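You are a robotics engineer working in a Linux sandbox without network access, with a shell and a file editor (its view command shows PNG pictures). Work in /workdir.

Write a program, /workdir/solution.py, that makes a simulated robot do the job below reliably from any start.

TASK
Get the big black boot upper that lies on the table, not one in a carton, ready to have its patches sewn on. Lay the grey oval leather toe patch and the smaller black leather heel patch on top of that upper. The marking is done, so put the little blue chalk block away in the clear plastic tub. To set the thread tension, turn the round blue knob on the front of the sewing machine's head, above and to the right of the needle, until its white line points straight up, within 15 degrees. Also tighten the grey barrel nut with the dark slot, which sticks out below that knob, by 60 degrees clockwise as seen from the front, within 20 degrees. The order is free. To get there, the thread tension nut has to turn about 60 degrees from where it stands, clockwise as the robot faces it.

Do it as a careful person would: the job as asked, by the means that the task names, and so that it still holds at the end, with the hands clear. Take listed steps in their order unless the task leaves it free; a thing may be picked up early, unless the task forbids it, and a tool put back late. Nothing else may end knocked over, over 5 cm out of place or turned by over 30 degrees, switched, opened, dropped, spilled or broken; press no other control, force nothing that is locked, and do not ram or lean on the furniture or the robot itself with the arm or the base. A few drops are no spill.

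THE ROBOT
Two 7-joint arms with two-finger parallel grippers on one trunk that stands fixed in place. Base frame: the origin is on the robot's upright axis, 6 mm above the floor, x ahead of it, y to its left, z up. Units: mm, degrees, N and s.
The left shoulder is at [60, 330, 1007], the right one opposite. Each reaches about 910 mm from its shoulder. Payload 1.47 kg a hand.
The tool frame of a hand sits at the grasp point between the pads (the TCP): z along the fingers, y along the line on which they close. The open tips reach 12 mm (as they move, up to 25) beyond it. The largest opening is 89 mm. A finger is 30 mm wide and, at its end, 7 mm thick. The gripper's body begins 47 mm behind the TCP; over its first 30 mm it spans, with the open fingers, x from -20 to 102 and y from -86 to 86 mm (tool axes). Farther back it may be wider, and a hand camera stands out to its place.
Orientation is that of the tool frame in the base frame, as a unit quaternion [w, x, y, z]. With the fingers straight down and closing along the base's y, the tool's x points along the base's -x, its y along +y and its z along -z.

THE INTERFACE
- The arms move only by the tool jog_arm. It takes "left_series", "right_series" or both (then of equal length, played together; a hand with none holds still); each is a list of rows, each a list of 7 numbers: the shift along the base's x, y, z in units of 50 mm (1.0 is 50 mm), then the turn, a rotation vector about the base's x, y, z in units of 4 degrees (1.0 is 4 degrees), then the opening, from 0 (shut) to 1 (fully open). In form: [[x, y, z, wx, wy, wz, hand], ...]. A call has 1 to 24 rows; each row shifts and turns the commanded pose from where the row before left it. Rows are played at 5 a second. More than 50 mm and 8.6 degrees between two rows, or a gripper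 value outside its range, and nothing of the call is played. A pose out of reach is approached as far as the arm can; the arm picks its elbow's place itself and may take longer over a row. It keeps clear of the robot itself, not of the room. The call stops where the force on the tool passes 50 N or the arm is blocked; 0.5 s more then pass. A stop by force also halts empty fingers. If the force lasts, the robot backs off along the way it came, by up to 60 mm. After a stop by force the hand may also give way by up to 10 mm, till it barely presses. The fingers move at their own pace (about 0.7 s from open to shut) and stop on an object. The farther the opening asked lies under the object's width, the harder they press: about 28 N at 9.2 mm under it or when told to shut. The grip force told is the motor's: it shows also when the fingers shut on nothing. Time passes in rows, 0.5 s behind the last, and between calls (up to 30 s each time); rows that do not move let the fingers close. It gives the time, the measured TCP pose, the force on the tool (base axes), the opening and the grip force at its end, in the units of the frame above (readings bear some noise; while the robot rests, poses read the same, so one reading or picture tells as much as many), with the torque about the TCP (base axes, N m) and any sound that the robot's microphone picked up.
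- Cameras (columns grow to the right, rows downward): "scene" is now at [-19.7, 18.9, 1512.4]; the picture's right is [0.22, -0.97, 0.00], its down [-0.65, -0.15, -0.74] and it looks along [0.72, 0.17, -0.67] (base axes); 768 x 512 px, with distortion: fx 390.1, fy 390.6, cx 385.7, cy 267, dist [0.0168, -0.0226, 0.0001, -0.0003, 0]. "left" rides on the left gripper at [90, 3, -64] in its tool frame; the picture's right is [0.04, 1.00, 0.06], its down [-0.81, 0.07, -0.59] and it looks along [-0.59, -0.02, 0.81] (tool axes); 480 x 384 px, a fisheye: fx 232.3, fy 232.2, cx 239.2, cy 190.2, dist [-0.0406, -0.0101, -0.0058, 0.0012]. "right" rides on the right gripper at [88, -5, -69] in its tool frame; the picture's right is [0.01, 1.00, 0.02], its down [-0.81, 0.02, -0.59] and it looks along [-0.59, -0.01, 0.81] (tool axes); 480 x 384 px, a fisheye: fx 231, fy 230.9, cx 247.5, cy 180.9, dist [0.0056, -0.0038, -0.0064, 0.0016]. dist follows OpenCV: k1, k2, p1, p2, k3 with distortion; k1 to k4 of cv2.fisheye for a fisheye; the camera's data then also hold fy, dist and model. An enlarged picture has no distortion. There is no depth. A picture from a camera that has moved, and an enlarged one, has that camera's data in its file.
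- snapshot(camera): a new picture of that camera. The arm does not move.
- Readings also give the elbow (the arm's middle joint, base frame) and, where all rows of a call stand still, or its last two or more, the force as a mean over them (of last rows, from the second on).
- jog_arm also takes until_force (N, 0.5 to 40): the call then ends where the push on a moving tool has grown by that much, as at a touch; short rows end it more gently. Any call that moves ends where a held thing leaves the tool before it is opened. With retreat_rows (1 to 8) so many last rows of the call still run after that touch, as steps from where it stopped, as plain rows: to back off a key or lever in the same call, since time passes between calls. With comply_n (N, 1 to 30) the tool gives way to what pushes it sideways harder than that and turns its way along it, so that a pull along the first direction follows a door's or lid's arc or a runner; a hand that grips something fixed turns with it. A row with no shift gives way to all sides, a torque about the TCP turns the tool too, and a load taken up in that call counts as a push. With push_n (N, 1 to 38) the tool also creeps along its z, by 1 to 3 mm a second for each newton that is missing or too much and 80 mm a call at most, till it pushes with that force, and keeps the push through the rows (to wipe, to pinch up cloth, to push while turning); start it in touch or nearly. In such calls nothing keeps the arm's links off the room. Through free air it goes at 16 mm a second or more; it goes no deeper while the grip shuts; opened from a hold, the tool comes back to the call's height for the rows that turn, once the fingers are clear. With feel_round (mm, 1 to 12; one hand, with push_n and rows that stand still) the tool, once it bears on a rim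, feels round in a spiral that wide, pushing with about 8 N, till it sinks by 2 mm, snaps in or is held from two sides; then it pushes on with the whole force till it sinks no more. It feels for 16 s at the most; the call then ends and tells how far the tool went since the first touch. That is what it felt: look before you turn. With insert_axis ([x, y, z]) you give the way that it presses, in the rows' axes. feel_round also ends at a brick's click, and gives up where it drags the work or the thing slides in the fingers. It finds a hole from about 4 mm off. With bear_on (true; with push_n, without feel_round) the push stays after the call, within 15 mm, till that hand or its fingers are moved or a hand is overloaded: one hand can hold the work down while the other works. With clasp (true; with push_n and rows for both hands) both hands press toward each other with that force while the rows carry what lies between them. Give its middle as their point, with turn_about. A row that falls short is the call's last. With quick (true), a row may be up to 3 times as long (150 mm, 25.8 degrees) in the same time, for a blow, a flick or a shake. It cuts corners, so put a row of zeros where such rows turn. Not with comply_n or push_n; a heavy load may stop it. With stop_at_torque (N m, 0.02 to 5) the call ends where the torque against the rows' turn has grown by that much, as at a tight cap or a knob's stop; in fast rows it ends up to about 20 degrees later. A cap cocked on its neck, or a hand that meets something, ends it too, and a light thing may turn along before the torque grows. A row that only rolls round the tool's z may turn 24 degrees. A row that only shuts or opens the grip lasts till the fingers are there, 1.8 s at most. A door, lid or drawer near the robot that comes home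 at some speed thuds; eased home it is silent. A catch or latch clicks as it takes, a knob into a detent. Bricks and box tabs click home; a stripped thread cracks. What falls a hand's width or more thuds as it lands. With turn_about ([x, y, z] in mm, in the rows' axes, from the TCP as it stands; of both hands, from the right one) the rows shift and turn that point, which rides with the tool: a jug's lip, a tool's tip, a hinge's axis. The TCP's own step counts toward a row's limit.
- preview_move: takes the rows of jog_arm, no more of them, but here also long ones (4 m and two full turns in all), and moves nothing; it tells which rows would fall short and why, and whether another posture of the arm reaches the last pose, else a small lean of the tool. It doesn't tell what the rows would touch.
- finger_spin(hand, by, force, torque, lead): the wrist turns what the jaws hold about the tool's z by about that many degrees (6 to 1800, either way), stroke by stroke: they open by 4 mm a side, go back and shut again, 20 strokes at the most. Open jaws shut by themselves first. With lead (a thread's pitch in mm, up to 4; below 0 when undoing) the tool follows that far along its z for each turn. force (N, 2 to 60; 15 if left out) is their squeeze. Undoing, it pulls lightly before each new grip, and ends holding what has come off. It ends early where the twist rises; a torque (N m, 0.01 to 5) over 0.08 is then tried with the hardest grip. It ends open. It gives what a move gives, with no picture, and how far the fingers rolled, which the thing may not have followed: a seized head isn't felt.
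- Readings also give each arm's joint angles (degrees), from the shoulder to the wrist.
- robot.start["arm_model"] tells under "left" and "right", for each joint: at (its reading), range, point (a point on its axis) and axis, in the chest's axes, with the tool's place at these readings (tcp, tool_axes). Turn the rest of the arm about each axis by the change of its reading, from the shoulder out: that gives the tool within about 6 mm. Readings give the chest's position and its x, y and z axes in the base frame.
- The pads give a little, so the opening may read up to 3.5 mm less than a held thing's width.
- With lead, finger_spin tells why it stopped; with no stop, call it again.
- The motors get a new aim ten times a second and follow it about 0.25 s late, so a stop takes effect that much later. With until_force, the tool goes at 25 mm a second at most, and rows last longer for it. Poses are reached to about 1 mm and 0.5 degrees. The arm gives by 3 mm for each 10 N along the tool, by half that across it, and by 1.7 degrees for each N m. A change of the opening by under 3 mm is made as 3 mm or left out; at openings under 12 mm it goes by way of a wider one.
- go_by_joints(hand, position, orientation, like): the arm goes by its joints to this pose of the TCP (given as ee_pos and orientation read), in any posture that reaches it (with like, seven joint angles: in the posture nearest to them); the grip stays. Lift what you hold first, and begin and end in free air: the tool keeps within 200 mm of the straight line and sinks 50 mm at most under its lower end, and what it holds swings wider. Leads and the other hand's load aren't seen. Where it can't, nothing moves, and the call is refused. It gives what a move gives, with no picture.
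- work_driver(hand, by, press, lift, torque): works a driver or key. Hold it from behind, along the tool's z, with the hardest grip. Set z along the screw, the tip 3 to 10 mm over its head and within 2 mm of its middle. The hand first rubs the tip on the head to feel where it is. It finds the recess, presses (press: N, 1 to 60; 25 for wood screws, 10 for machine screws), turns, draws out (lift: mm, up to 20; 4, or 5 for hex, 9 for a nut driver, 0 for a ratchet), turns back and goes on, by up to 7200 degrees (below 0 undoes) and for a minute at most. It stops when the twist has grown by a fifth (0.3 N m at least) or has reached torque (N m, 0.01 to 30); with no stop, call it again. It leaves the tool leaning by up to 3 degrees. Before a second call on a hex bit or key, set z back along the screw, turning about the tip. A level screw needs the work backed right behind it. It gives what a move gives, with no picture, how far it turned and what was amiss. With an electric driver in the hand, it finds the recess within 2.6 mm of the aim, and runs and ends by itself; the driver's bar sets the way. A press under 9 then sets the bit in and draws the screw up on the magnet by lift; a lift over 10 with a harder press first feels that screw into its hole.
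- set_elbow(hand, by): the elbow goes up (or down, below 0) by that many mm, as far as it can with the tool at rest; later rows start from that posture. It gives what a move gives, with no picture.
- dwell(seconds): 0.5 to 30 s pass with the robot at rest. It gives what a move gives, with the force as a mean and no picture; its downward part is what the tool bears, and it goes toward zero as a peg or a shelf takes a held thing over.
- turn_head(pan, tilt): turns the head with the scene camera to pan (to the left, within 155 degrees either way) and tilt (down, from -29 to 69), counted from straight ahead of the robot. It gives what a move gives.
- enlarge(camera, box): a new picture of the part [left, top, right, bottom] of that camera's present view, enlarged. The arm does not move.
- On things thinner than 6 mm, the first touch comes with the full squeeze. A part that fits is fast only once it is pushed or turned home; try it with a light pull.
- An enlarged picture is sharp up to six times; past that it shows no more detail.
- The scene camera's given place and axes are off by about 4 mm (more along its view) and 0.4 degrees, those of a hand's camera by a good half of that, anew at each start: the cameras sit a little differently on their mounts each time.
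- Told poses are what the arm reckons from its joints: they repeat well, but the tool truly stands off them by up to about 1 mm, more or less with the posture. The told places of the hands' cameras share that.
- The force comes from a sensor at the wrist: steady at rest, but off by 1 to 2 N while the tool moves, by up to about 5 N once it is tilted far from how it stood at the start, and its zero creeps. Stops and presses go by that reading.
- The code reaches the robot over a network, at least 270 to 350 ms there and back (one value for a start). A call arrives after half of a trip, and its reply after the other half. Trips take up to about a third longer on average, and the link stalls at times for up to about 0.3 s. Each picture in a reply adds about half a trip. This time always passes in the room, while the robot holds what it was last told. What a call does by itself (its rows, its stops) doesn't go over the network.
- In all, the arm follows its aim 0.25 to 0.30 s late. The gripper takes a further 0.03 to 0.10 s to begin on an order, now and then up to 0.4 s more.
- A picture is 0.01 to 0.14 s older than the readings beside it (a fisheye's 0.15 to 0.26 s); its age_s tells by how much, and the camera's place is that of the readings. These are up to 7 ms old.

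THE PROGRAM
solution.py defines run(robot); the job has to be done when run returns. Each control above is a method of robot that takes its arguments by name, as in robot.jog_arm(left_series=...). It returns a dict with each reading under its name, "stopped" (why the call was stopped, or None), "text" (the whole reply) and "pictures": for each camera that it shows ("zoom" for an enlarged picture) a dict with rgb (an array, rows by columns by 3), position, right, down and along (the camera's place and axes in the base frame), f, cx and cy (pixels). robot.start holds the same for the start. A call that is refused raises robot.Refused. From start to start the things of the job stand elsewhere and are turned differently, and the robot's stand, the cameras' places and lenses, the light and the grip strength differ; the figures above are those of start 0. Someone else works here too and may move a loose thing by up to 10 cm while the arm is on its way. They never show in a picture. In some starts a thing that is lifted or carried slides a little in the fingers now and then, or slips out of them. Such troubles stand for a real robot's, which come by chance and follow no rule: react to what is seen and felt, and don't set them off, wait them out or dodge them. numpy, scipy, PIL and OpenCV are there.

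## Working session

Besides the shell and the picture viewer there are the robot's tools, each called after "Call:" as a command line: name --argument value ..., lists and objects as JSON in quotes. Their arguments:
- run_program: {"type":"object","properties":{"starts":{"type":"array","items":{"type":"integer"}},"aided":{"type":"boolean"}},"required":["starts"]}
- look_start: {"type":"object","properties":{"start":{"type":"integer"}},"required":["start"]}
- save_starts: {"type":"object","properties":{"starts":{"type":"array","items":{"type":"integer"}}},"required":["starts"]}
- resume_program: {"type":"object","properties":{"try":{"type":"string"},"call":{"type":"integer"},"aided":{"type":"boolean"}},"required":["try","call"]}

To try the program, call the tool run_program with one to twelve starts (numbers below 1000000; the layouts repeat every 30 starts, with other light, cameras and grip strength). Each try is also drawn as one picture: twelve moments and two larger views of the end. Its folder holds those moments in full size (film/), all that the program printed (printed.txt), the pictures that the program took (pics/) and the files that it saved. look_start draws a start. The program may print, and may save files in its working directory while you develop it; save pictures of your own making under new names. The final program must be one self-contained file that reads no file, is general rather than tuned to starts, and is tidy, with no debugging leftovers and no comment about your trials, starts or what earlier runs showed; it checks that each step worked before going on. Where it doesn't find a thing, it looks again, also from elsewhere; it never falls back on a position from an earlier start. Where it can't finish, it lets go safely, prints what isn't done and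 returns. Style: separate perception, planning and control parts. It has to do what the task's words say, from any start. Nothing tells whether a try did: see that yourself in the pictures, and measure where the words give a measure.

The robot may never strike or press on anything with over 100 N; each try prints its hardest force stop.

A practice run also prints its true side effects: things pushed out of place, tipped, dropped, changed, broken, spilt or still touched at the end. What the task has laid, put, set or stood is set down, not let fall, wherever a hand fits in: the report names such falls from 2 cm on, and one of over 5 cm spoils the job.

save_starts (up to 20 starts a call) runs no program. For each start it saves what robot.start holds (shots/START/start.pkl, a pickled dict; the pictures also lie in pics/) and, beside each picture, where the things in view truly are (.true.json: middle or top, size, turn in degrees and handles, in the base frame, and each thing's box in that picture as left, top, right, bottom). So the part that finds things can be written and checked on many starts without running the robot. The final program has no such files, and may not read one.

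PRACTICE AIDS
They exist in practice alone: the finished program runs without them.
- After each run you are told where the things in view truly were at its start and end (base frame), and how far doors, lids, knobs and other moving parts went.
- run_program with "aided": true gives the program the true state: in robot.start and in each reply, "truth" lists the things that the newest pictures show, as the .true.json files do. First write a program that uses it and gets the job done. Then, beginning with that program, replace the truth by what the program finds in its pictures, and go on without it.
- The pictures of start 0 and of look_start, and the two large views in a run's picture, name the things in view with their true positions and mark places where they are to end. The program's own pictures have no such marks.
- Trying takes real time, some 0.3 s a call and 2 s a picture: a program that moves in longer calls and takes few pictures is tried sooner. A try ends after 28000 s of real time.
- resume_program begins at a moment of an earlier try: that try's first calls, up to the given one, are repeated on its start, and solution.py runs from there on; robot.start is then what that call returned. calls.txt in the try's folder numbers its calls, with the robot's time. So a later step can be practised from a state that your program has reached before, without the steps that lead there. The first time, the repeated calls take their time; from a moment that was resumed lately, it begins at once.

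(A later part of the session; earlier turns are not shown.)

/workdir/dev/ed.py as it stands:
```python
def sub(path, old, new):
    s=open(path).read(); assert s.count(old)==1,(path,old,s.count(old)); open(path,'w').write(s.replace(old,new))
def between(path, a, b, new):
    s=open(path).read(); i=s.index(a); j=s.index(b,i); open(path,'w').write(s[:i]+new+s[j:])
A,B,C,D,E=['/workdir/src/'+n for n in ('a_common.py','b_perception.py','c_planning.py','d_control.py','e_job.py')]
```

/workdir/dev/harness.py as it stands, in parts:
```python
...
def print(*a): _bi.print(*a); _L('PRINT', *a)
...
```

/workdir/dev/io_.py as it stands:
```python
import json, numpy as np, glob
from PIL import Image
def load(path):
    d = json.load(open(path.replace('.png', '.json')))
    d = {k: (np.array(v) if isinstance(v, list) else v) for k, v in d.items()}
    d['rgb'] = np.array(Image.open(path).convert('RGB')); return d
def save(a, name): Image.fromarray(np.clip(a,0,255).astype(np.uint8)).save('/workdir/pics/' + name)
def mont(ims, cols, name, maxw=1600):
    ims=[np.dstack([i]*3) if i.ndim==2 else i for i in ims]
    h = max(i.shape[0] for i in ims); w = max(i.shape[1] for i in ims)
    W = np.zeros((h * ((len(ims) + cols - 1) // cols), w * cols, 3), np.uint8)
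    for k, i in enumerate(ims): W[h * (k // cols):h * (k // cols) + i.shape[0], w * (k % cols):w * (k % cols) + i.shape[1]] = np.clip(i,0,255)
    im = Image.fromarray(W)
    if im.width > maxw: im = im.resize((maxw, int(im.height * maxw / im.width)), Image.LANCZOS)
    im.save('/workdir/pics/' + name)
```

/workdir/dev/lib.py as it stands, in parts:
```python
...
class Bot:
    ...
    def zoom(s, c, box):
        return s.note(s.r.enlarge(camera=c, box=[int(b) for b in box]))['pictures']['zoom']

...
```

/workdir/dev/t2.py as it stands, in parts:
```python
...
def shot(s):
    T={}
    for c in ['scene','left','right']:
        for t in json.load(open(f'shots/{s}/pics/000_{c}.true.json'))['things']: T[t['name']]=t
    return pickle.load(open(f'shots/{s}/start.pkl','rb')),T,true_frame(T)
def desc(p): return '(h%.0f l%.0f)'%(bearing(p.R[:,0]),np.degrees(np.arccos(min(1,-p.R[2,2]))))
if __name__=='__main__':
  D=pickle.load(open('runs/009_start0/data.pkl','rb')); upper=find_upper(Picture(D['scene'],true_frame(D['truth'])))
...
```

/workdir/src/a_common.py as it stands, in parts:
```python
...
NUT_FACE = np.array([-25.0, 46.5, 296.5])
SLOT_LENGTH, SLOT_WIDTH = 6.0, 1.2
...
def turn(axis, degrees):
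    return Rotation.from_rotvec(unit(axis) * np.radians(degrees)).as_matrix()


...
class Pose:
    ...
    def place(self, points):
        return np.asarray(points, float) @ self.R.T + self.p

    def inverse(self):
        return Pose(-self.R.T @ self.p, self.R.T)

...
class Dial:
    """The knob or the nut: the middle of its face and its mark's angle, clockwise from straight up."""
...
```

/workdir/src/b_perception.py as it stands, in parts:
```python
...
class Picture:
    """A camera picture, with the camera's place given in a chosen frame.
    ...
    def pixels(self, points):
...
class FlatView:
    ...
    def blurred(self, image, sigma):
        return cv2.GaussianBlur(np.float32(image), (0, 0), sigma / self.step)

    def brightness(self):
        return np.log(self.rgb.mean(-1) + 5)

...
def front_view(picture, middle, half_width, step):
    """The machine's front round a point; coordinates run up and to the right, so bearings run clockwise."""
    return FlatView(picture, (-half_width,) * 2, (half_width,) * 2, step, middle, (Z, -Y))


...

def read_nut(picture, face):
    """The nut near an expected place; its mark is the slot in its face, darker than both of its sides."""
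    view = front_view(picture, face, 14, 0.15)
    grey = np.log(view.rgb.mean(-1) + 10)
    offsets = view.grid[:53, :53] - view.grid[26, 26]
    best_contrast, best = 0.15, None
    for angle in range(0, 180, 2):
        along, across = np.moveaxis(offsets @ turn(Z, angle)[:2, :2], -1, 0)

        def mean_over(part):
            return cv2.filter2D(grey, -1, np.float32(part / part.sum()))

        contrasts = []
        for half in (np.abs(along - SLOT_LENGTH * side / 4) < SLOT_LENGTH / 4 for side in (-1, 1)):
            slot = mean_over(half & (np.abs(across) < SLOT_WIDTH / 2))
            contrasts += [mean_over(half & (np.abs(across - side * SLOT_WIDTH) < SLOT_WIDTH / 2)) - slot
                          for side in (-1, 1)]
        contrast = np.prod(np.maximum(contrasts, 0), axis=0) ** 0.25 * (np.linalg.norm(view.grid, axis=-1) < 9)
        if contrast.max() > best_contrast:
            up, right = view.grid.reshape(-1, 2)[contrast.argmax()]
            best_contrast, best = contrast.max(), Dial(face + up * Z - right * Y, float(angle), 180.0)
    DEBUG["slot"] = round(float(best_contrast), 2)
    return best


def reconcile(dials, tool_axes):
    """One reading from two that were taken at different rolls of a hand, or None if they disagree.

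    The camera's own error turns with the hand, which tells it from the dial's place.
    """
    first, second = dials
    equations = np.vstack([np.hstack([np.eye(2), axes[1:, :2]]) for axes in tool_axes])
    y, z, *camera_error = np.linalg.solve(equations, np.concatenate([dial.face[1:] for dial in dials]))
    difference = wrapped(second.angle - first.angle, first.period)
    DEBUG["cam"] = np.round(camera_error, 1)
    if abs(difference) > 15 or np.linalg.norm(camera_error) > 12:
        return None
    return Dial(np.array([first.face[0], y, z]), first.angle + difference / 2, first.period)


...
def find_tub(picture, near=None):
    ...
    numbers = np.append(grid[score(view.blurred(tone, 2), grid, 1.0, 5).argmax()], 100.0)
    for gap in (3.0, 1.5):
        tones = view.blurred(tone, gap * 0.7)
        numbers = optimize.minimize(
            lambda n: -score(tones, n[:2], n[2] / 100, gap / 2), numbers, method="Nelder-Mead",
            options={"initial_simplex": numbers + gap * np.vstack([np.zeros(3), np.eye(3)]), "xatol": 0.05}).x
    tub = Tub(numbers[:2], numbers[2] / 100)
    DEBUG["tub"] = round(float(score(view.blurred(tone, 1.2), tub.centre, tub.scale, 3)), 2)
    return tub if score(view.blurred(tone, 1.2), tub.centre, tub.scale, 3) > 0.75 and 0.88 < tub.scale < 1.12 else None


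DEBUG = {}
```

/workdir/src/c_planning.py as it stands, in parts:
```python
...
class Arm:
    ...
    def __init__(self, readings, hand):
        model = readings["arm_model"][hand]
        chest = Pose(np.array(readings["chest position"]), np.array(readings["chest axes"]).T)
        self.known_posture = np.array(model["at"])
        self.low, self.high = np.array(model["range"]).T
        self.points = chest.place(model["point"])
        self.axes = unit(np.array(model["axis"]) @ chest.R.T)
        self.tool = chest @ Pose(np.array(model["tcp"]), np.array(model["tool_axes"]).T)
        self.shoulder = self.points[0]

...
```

View /workdir/pics/m1.png

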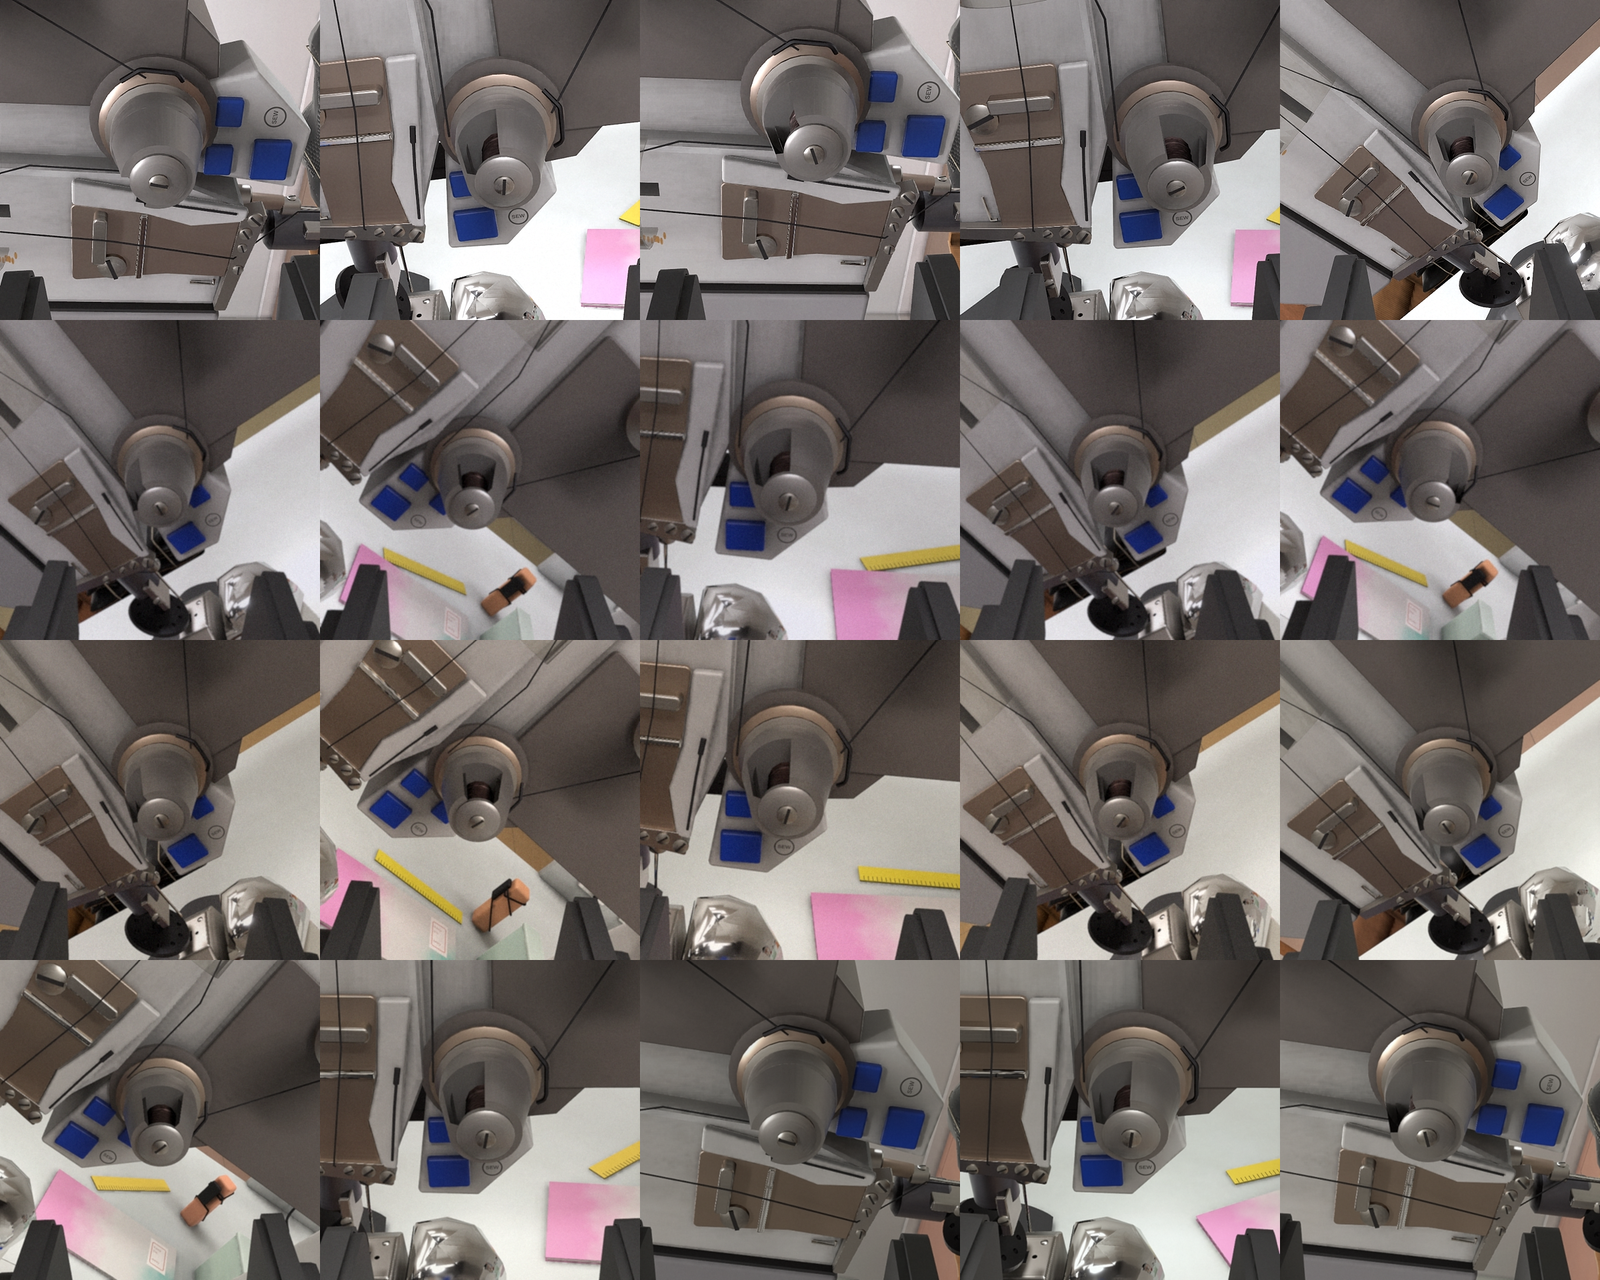

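View /workdir/pics/m2.png

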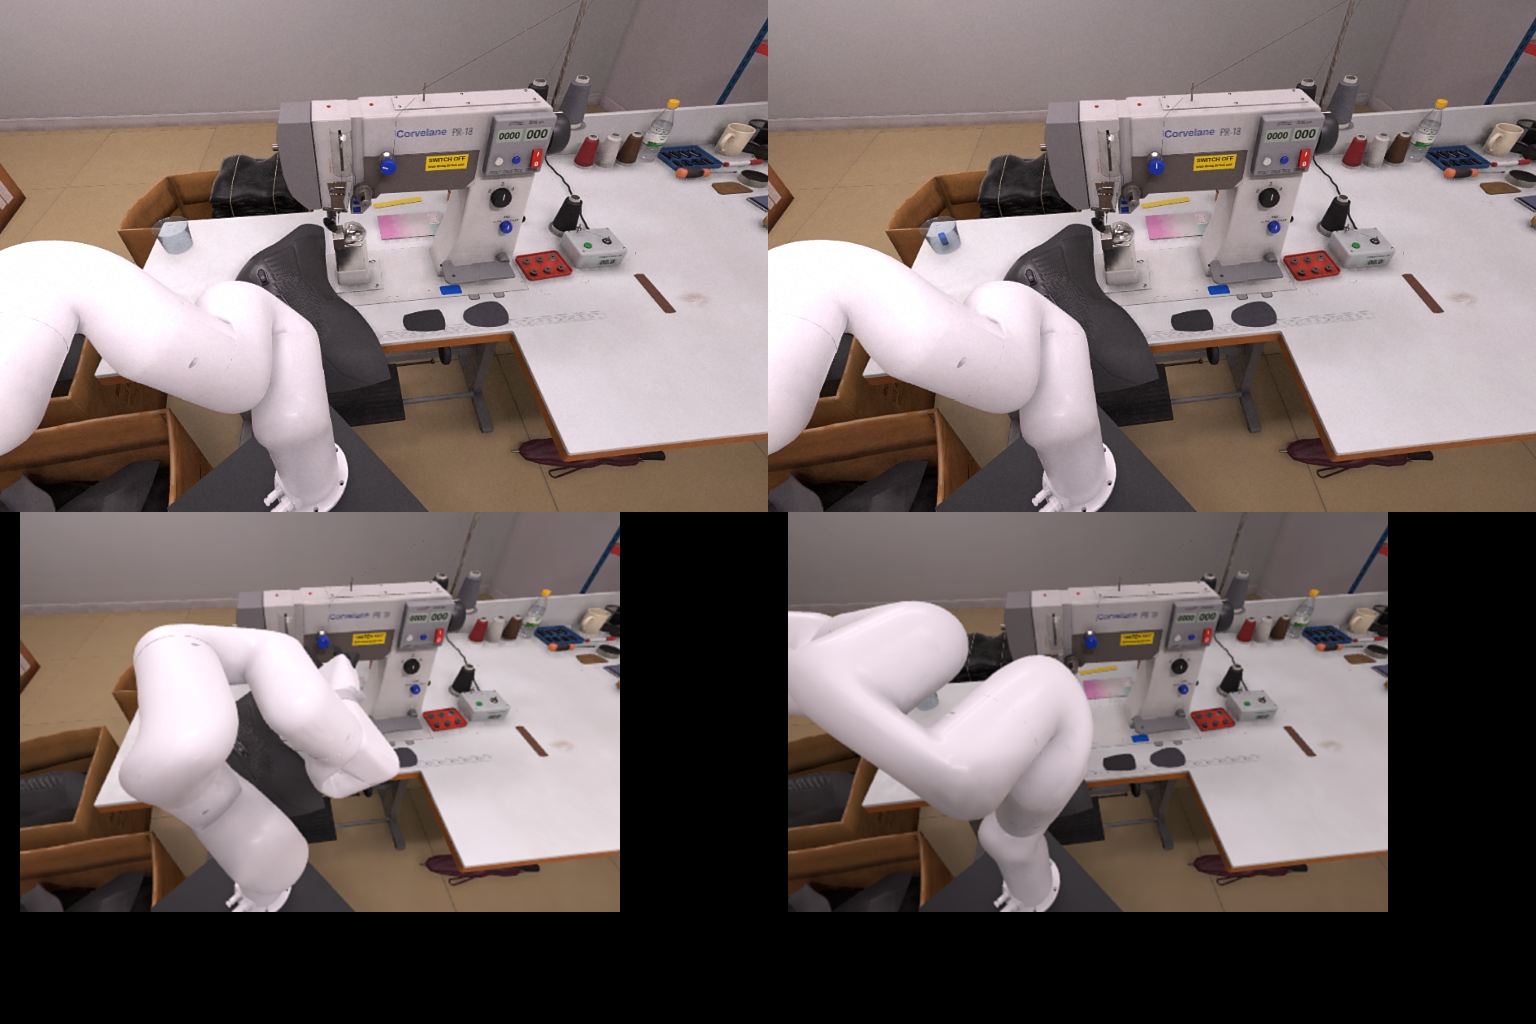

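```bash
cd /workdir && cat > dev/t7.py <<'E'
import sys,re; sys.path.insert(0,'dev')
from t2 import *
from io_ import load,mont
np.set_printoptions(precision=1,suppress=True,linewidth=200)
def nut_pics(runs):
    for run in runs:
        s=int(run.split('start')[1])
        if s>=20: continue
        d,T,F=shot(s)
        for f in sorted(glob.glob(f'{run}/pics/*zoom.json')):
            j=json.load(open(f)); eye=F.inverse().place(j['position'])
            if np.linalg.norm(eye-NUT_FACE)>220: continue
            pic=Picture(load(f.replace('.json','.png')),F); px=pic.pixels(NUT_FACE)/pic.size
            if np.abs(px-.5).max()<.2: yield run.split('/')[-1],f.split('/')[-1][:3],pic
if __name__=='__main__':
    ims=[]; last=None; n=0
    for run,k,pic in nut_pics(sys.argv[1:]):
        n=n+1 if run==last else 0
        if run!=last: print('\n',run,end=': ')
        last=run
        t=time.time(); r=read_nut(pic,NUT_FACE+np.array([0,*np.random.uniform(-5,5,2)])); t=time.time()-t
        print(r and '(%.1f %.1f) %.0f'%(*(r.face-NUT_FACE)[1:],r.angle),list(DEBUG.values()),end='; ')
        if n<6:
            v=front_view(pic,NUT_FACE,16,0.16); im=v.rgb*170/np.percentile(v.rgb[70:130,70:130],80)
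            if r:
                c=(np.array([r.face[2]-NUT_FACE[2],NUT_FACE[1]-r.face[1]])+16)/0.16; d=turn(Z,r.angle)[:2,0]
                for sg in (-1,1): cv2.line(im,tuple(np.int32(c+sg*d*30)),tuple(np.int32(c+sg*d*50)),(255,0,0),1)
            ims.append(im)
    print(t); mont(ims,8,'m1.png')
E
python3 dev/t7.py runs/018_start{1,2,5,6,10} runs/017_start{3,10} runs/016_start{0,4} | cut -c1-400
```

```text
 018_start1: (3.2 -2.7) 12 [0.37]; (3.0 8.7) 126 [0.72]; (6.9 8.0) 8 [0.66]; (0.6 9.5) 50 [0.76]; (-6.6 5.3) 152 [0.98]; (0.9 -3.9) 68 [0.51]; 
 018_start2: (3.9 -1.8) 8 [0.6]; (-1.4 -4.7) 12 [0.5]; (3.4 -2.2) 70 [0.56]; (-1.9 -5.1) 70 [0.66]; (-1.5 7.9) 54 [0.87]; (2.5 -3.4) 70 [0.53]; (-8.9 5.4) 8 [0.85]; (11.7 3.2) 14 [0.6]; (-1.8 -5.3) 100 [0.56]; (-9.9 1.0) 24 [0.81]; (-5.5 6.8) 68 [0.94]; (-0.3 -5.0) 102 [0.53]; (3.8 -2.2) 102 [0.51]; (-2.2 -5.0) 100 [0.58]; (-5.5 8.1) 32 [0.82]; (11.8 7.6) 10 [1.01]; (-8.6 4.7) 12 [0.64]; (-10.7 -0
 018_start5: (2.3 -3.5) 4 [0.31]; (-3.2 -2.4) 16 [0.34]; (5.0 7.5) 10 [0.62]; (0.9 -3.9) 12 [0.33]; (7.1 3.5) 2 [0.56]; (2.3 -3.4) 70 [0.26]; (-7.3 6.9) 118 [0.78]; (-0.4 -3.7) 66 [0.43]; (1.0 -3.7) 66 [0.36]; (-9.0 4.5) 174 [0.57]; (-4.4 9.2) 32 [0.7]; (-9.0 7.2) 0 [0.69]; (-0.6 -4.4) 100 [0.4]; (-5.1 9.5) 32 [0.65]; (-2.8 -2.8) 98 [0.35]; (-4.8 8.4) 176 [0.5]; (2.4 -3.1) 102 [0.32]; (-2.7 -2.7) 
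 018_start6: (8.3 5.3) 32 [0.83]; (8.4 5.8) 142 [0.81]; (-0.5 -3.9) 12 [0.42]; (1.0 -3.6) 10 [0.41]; (-9.2 6.9) 42 [0.7]; (-3.3 -2.9) 70 [0.46]; (-0.4 -3.8) 68 [0.5]; (11.3 4.1) 20 [0.71]; 
 018_start10: (3.9 1.3) 6 [0.53]; (0.9 -2.2) 12 [0.46]; (10.3 -6.9) 10 [0.59]; (-5.4 10.0) 176 [0.83]; (2.8 -1.1) 70 [0.39]; 
 017_start3: (5.3 7.5) 20 [0.53]; (-2.5 1.6) 12 [0.48]; (-2.0 -1.2) 68 [0.43]; 
 017_start10: (4.0 1.7) 6 [0.51]; (1.2 -2.3) 12 [0.44]; (4.2 0.7) 70 [0.48]; (-12.6 2.6) 82 [0.68]; (4.2 0.2) 102 [0.39]; (8.1 -10.4) 8 [0.83]; (0.9 -2.4) 100 [0.45]; (2.7 -1.5) 78 [0.44]; 0.7915234565734863
```

View /workdir/pics/m1.png

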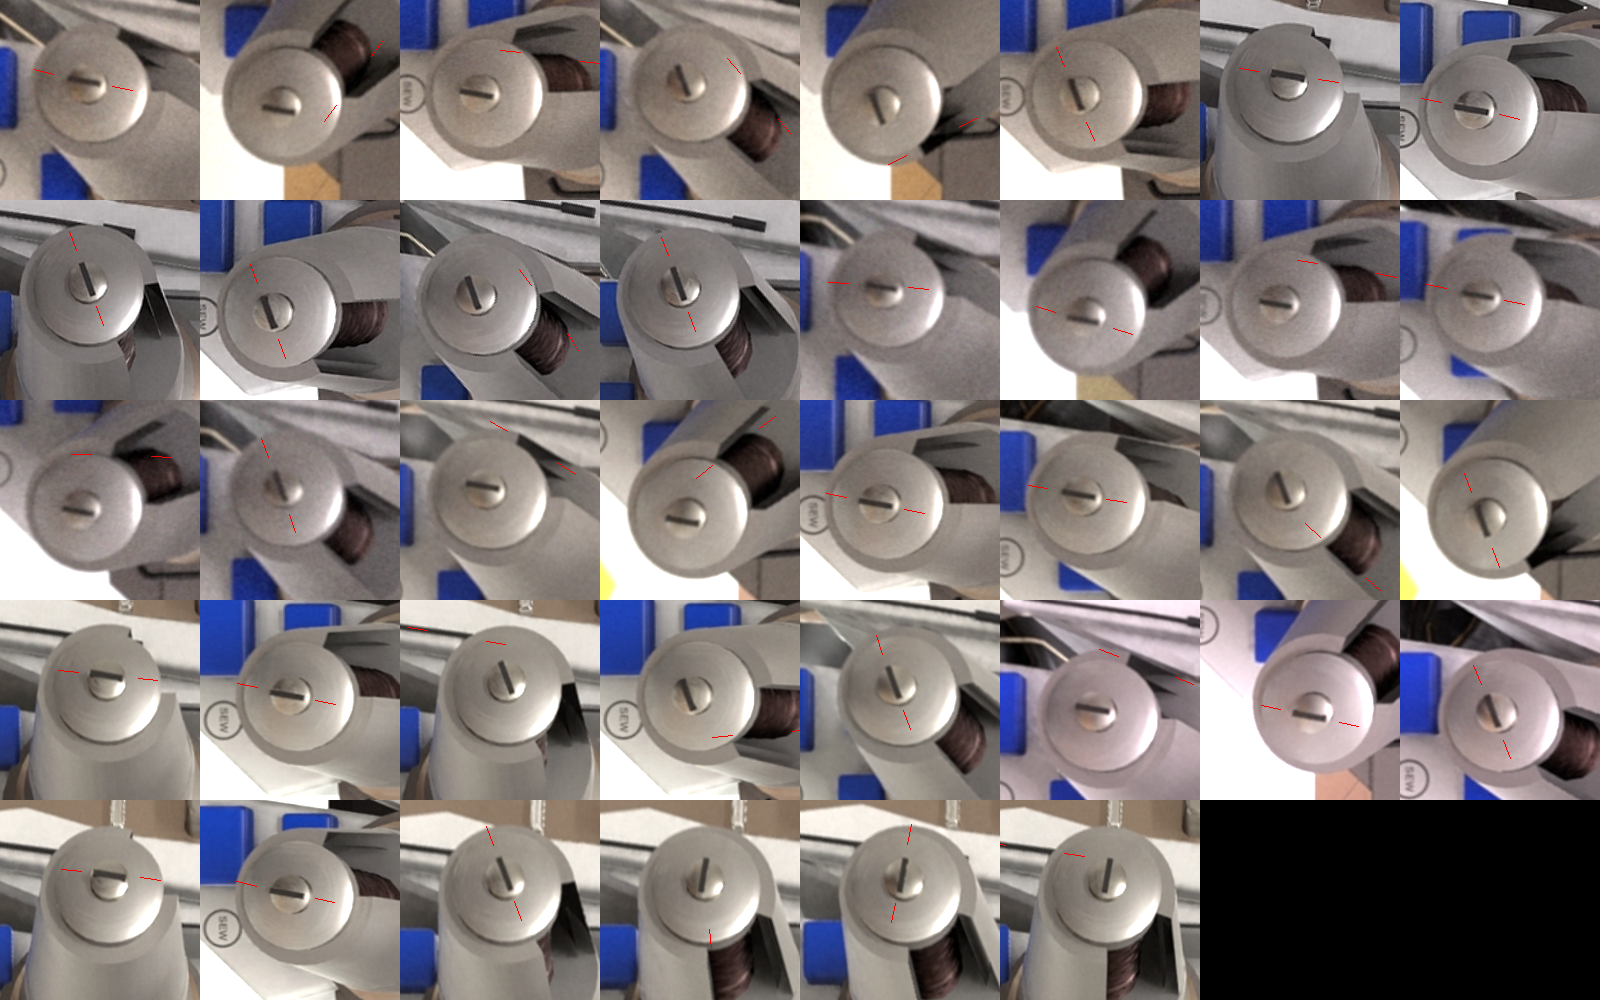

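```bash
cd /workdir && python3 - <<'EE'
import sys; sys.path.insert(0,'dev')
from ed import *
between(B,'def read_nut(picture, face):','def reconcile(','''def read_nut(picture, face):
    """The nut near an expected place; its mark is a short dark slot amid the plain, even face."""
    view = front_view(picture, face, 24, 0.2)
    grey = view.blurred(view.brightness(), 0.15)
    offsets = view.grid[:71, :71] - view.grid[35, 35]

    def mean_over(part, image=grey):
        return cv2.filter2D(image, -1, np.float32(part / part.sum()))

    ring = np.abs(np.linalg.norm(offsets, axis=-1) - SLOT_LENGTH) < 1
    unevenness = np.sqrt(np.abs(mean_over(ring, grey ** 2) - mean_over(ring) ** 2))
    weight = (np.linalg.norm(view.grid, axis=-1) < 17) / (1 + (unevenness / 0.2) ** 4)
    best_contrast, best = 0.1, None
    for angle in range(0, 180, 3):
        along, across = np.moveaxis(offsets @ turn(Z, angle)[:2, :2], -1, 0)
        contrasts = []
        for half in (np.abs(along - SLOT_LENGTH * side / 4) < SLOT_LENGTH / 4 for side in (-1, 1)):
            slot = mean_over(half & (np.abs(across) < SLOT_WIDTH / 2))
            contrasts += [mean_over(half & (np.abs(across - side * SLOT_WIDTH) < SLOT_WIDTH / 2)) - slot
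                          for side in (-1, 1)]
        contrast = np.prod(np.maximum(contrasts, 0), axis=0) ** 0.25 * weight
        DEBUG["all"] = np.maximum(DEBUG.get("all", 0), contrast)
        if contrast.max() > best_contrast:
            up, right = view.grid.reshape(-1, 2)[contrast.argmax()]
            best_contrast, best = contrast.max(), Dial(face + up * Z - right * Y, float(angle), 180.0)
    DEBUG["slot"] = "%.2f/%.2f u%.2f" % (best_contrast, (DEBUG["all"] * (np.linalg.norm(view.grid - view.grid.reshape(-1, 2)[DEBUG["all"].argmax()], axis=-1) > 4)).max(), unevenness.ravel()[DEBUG.pop("all").argmax()])
    return best


''')
sub(B,"tub.scale, 3) > 0.75 and","tub.scale, 3) > 0.8 and")
EE
python3 dev/t7.py runs/018_start{1,2,5,6,10} runs/017_start{3,10} runs/0{09,10,11,12,13}_start* | tr -d "'[]" | cut -c1-700
```

```text
 018_start1: (3.2 -2.9) 9 0.30/0.26 u0.14; (-1.6 -3.2) 15 0.37/0.30 u0.13; (1.1 -4.0) 15 0.37/0.16 u0.12; (15.9 14.0) 9 0.29/0.27 u0.24; (-1.2 -3.8) 69 0.38/0.22 u0.13; (1.0 -4.0) 69 0.45/0.28 u0.13; 
 018_start2: (3.9 -2.1) 6 0.46/0.21 u0.14; (-1.4 -4.7) 12 0.42/0.16 u0.13; (3.6 -2.3) 69 0.42/0.19 u0.15; (-1.9 -5.1) 69 0.55/0.18 u0.14; (1.1 -4.5) 69 0.39/0.07 u0.14; (2.7 -3.5) 69 0.42/0.23 u0.14; (-0.6 -5.0) 69 0.41/0.21 u0.15; (4.0 -2.1) 102 0.39/0.19 u0.15; (-1.8 -5.3) 99 0.46/0.17 u0.14; (1.5 -4.8) 102 0.39/0.20 u0.15; (3.1 -3.5) 99 0.43/0.21 u0.13; (-0.3 -5.0) 99 0.41/0.12 u0.15; (3.9 -2.2) 102 0.39/0.17 u0.15; (-1.9 -4.8) 99 0.47/0.18 u0.14; (1.9 -4.7) 102 0.41/0.19 u0.14; (2.7 -3.3) 102 0.44/0.22 u0.14; (0.1 -5.2) 99 0.39/0.08 u0.15; (4.0 -1.9) 102 0.42/0.16 u0.14; (-1.3 -4.7) 99 0.45/0.17 u0.13; (3.8 -1.9) 75 0.43/0.23 u0.14; (-1.3 -4.8) 72 0.51/0.18 u0.13; 
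 018_start5: (8.4 5.9) 15 0.29/0.26 u0.21; (-8.2 12.6) 174 0.29/0.25 u0.19; (-0.5 -4.2) 15 0.30/0.13 u0.13; (1.0 -4.2) 9 0.27/0.18 u0.14; (-1.7 -3.5) 15 0.30/0.17 u0.13; (2.5 -3.4) 69 0.21/0.11 u0.15; (-3.1 -2.4) 69 0.29/0.15 u0.15; (-0.6 -3.7) 69 0.35/0.14 u0.14; (1.2 -3.8) 69 0.29/0.18 u0.14; (-1.7 -3.7) 69 0.34/0.13 u0.13; (2.6 -3.0) 102 0.27/0.11 u0.14; (-3.2 -3.0) 96 0.26/0.14 u0.15; (-0.7 -4.5) 99 0.33/0.13 u0.14; (15.1 12.8) 9 0.32/0.26 u0.22; (-3.1 -2.9) 99 0.27/0.18 u0.15; (-0.4 -4.0) 99 0.33/0.15 u0.14; (2.7 -3.0) 105 0.25/0.20 u0.15; (-2.9 -2.8) 96 0.28/0.18 u0.15; (-0.7 -3.9) 99 0.34/0.13 u0.14; (0.9 -3.8) 99 0.28/0.10 u0.14; (2.2 -3.2) 102 0.23/0.20 u0.15; (-2.9 -2.8) 99 0.27/0.
 018_start6: (7.6 6.7) 27 0.34/0.34 u0.22; (-3.2 -2.9) 12 0.40/0.34 u0.12; (-0.4 -4.1) 12 0.38/0.16 u0.12; (0.9 -3.8) 9 0.34/0.23 u0.14; (2.1 -3.0) 69 0.31/0.15 u0.14; (-3.2 -2.9) 72 0.41/0.19 u0.12; (-0.3 -3.8) 69 0.45/0.33 u0.12; (0.7 -3.4) 69 0.39/0.24 u0.14; 
 018_start10: (3.9 1.0) 6 0.38/0.19 u0.16; (0.9 -2.2) 15 0.35/0.14 u0.15; (3.9 0.8) 69 0.33/0.20 u0.15; (0.8 -2.1) 69 0.41/0.13 u0.15; (2.7 -1.1) 69 0.32/0.12 u0.14; 
 017_start3: (-1.3 -1.3) 6 0.35/0.21 u0.15; (-2.6 1.6) 15 0.39/0.15 u0.14; (-1.8 -1.3) 69 0.36/0.17 u0.14; 
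 017_start10: (4.1 1.6) 6 0.38/0.21 u0.15; (1.3 -2.4) 12 0.34/0.10 u0.15; (4.3 0.7) 69 0.42/0.21 u0.13; (4.4 0.5) 102 0.34/0.14 u0.13; (4.4 0.3) 105 0.35/0.13 u0.12; (4.3 1.2) 99 0.35/0.14 u0.14; (0.7 -2.5) 99 0.35/0.07 u0.15; (2.8 -1.7) 78 0.34/0.22 u0.15; 
 009_start0: (3.8 -2.0) 9 0.35/0.17 u0.16; (-15.4 -0.4) 6 0.23/0.17 u0.21; 
 009_start2: (0.1 -3.9) 9 0.37/0.12 u0.15; (11.7 18.1) 6 0.14/0.12 u0.25; 
 010_start0: (2.8 -1.8) 9 0.36/0.26 u0.15; (-1.3 -1.5) 12 0.42/0.33 u0.13; (2.0 -2.2) 69 0.36/0.15 u0.14; 
 011_start0: (2.9 -1.8) 9 0.38/0.25 u0.14; (-1.4 -1.6) 12 0.43/0.32 u0.13; (1.8 -2.2) 69 0.37/0.15 u0.14; (0.7 -2.3) 75 0.51/0.30 u0.13; 0.7917561531066895
```

```bash
cd /workdir && python3 - <<'EE'
import sys; sys.path.insert(0,'dev')
from ed import *
sub(B,'''    ring = np.abs(np.linalg.norm(offsets, axis=-1) - SLOT_LENGTH) < 1
    unevenness = np.sqrt(np.abs(mean_over(ring, grey ** 2) - mean_over(ring) ** 2))
    weight = (np.linalg.norm(view.grid, axis=-1) < 17) / (1 + (unevenness / 0.2) ** 4)
''','''    ring = np.abs(np.linalg.norm(offsets, axis=-1) - 0.9 * SLOT_LENGTH) < 0.8
    unevenness = np.sqrt(np.abs(mean_over(ring, np.hypot(*np.gradient(view.blurred(grey, 0.3), view.step)) ** 2)))
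    weight = (np.linalg.norm(view.grid, axis=-1) < 17) / (1 + (unevenness / 0.11) ** 4)
''')
sub('dev/t7.py',"""        print(r and '(%.1f %.1f) %.0f'%(*(r.face-NUT_FACE)[1:],r.angle),list(DEBUG.values()),end='; ')""","""        print(r and '%s%.0f'%('BAD' if np.linalg.norm(r.face-NUT_FACE)>7 else '',r.angle),*DEBUG.values(),end='; ')""")
EE
python3 dev/t7.py runs/018_start{1,2,5,6,10} runs/017_start{3,10} runs/0{09,10,11,12,13}_start* | sed 's/0\././g' | cut -c1-900
```

```text
 018_start1: 9 .36/.04 u.05; 12 .43/.07 u.04; 15 .41/.07 u.05; 69 .33/.11 u.05; 69 .44/.09 u.04; 69 .50/.07 u.05; 
 018_start2: 9 .56/.13 u.05; 12 .48/.08 u.05; 69 .53/.14 u.05; 69 .64/.05 u.05; 69 .48/.02 u.05; 69 .52/.09 u.05; 69 .52/.05 u.05; 102 .49/.04 u.05; 99 .54/.05 u.05; 102 .49/.08 u.05; 102 .51/.06 u.04; 99 .51/.05 u.05; 102 .48/.03 u.05; 99 .56/.05 u.05; 102 .51/.02 u.05; 102 .53/.03 u.05; 99 .49/.06 u.05; 102 .51/.06 u.05; 99 .53/.05 u.05; 75 .53/.14 u.05; 69 .58/.07 u.05; 
 018_start5: 6 .32/.09 u.05; 15 .33/.15 u.05; 15 .35/.05 u.05; 9 .32/.17 u.05; 15 .35/.08 u.05; 69 .26/.09 u.05; 69 .36/.08 u.05; 69 .42/.06 u.05; 69 .35/.09 u.05; 69 .38/.04 u.05; 102 .32/.09 u.05; 96 .32/.08 u.05; 99 .39/.05 u.05; 105 .32/.09 u.05; 99 .35/.06 u.05; 99 .38/.07 u.05; 105 .31/.10 u.05; 96 .35/.09 u.05; 99 .40/.06 u.05; 99 .33/.04 u.05; 105 .29/.09 u.05; 99 .33/.08 u.04; 99 .39/.06 u.05; 99 .33/.08 u.05; 15 .28/.04 u.05; 27 .39/.08 u.04; 27 .36/.06 u.05; 21 .33/.17 u.05; 27 .35/.04 u.05; 15 .27/.05 u.05; 27 .35/.06 u.05; 27 .37/.05 u.05; 21 .32/.19 u.05; 27 .37/.07 u.05; 21 .27/.08 u.06; 27 .36/.05 u.05; 21 .39/.05 u.05; 21 .32/.19 u.05; 27 .35/.05 u.05; 15 .29/.09 u.05; 27 .34/.06 u.05; 27 .38/.06 u.05; 21 .33/.20 u.05; 27 .37/.06 u.05; 15 .29/.09 u.05; 27 .36/.07 u.05; 27 .38/.06 u.05; 21 .32/.19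 u.05; 24 .38/.07 u.05; 15 .29/.05 u.05; 27 .36/.06 u.05; 27 .38/.06 u.05; 2
 018_start6: 6 .40/.09 u.04; 15 .45/.05 u.04; 12 .42/.06 u.05; 9 .40/.12 u.05; 69 .37/.09 u.04; 72 .46/.12 u.04; 69 .49/.05 u.05; 69 .46/.15 u.04; 
 018_start10: 6 .50/.13 u.05; 15 .44/.09 u.05; 69 .44/.13 u.05; 69 .52/.09 u.05; 69 .39/.09 u.05; 
 017_start3: 6 .43/.11 u.05; 12 .47/.05 u.04; 69 .44/.09 u.05; 
 017_start10: 6 .46/.12 u.06; 12 .42/.09 u.05; 69 .47/.15 u.05; 102 .36/.03 u.05; 105 .37/.02 u.06; 102 .41/.09 u.05; 99 .44/.04 u.05; 78 .43/.09 u.05; 
 009_start0: 9 .50/.09 u.05; 9 .37/.03 u.08; 
 009_start2: 12 .49/.05 u.05; 12 .37/.03 u.08; 
 010_start0: 9 .46/.09 u.05; 15 .49/.05 u.04; 69 .45/.08 u.04; 
 011_start0: 9 .46/.10 u.05; 12 .51/.09 u.04; 69 .45/.08 u.04; 75 .57/.06 u.05; .7391867637634277
```

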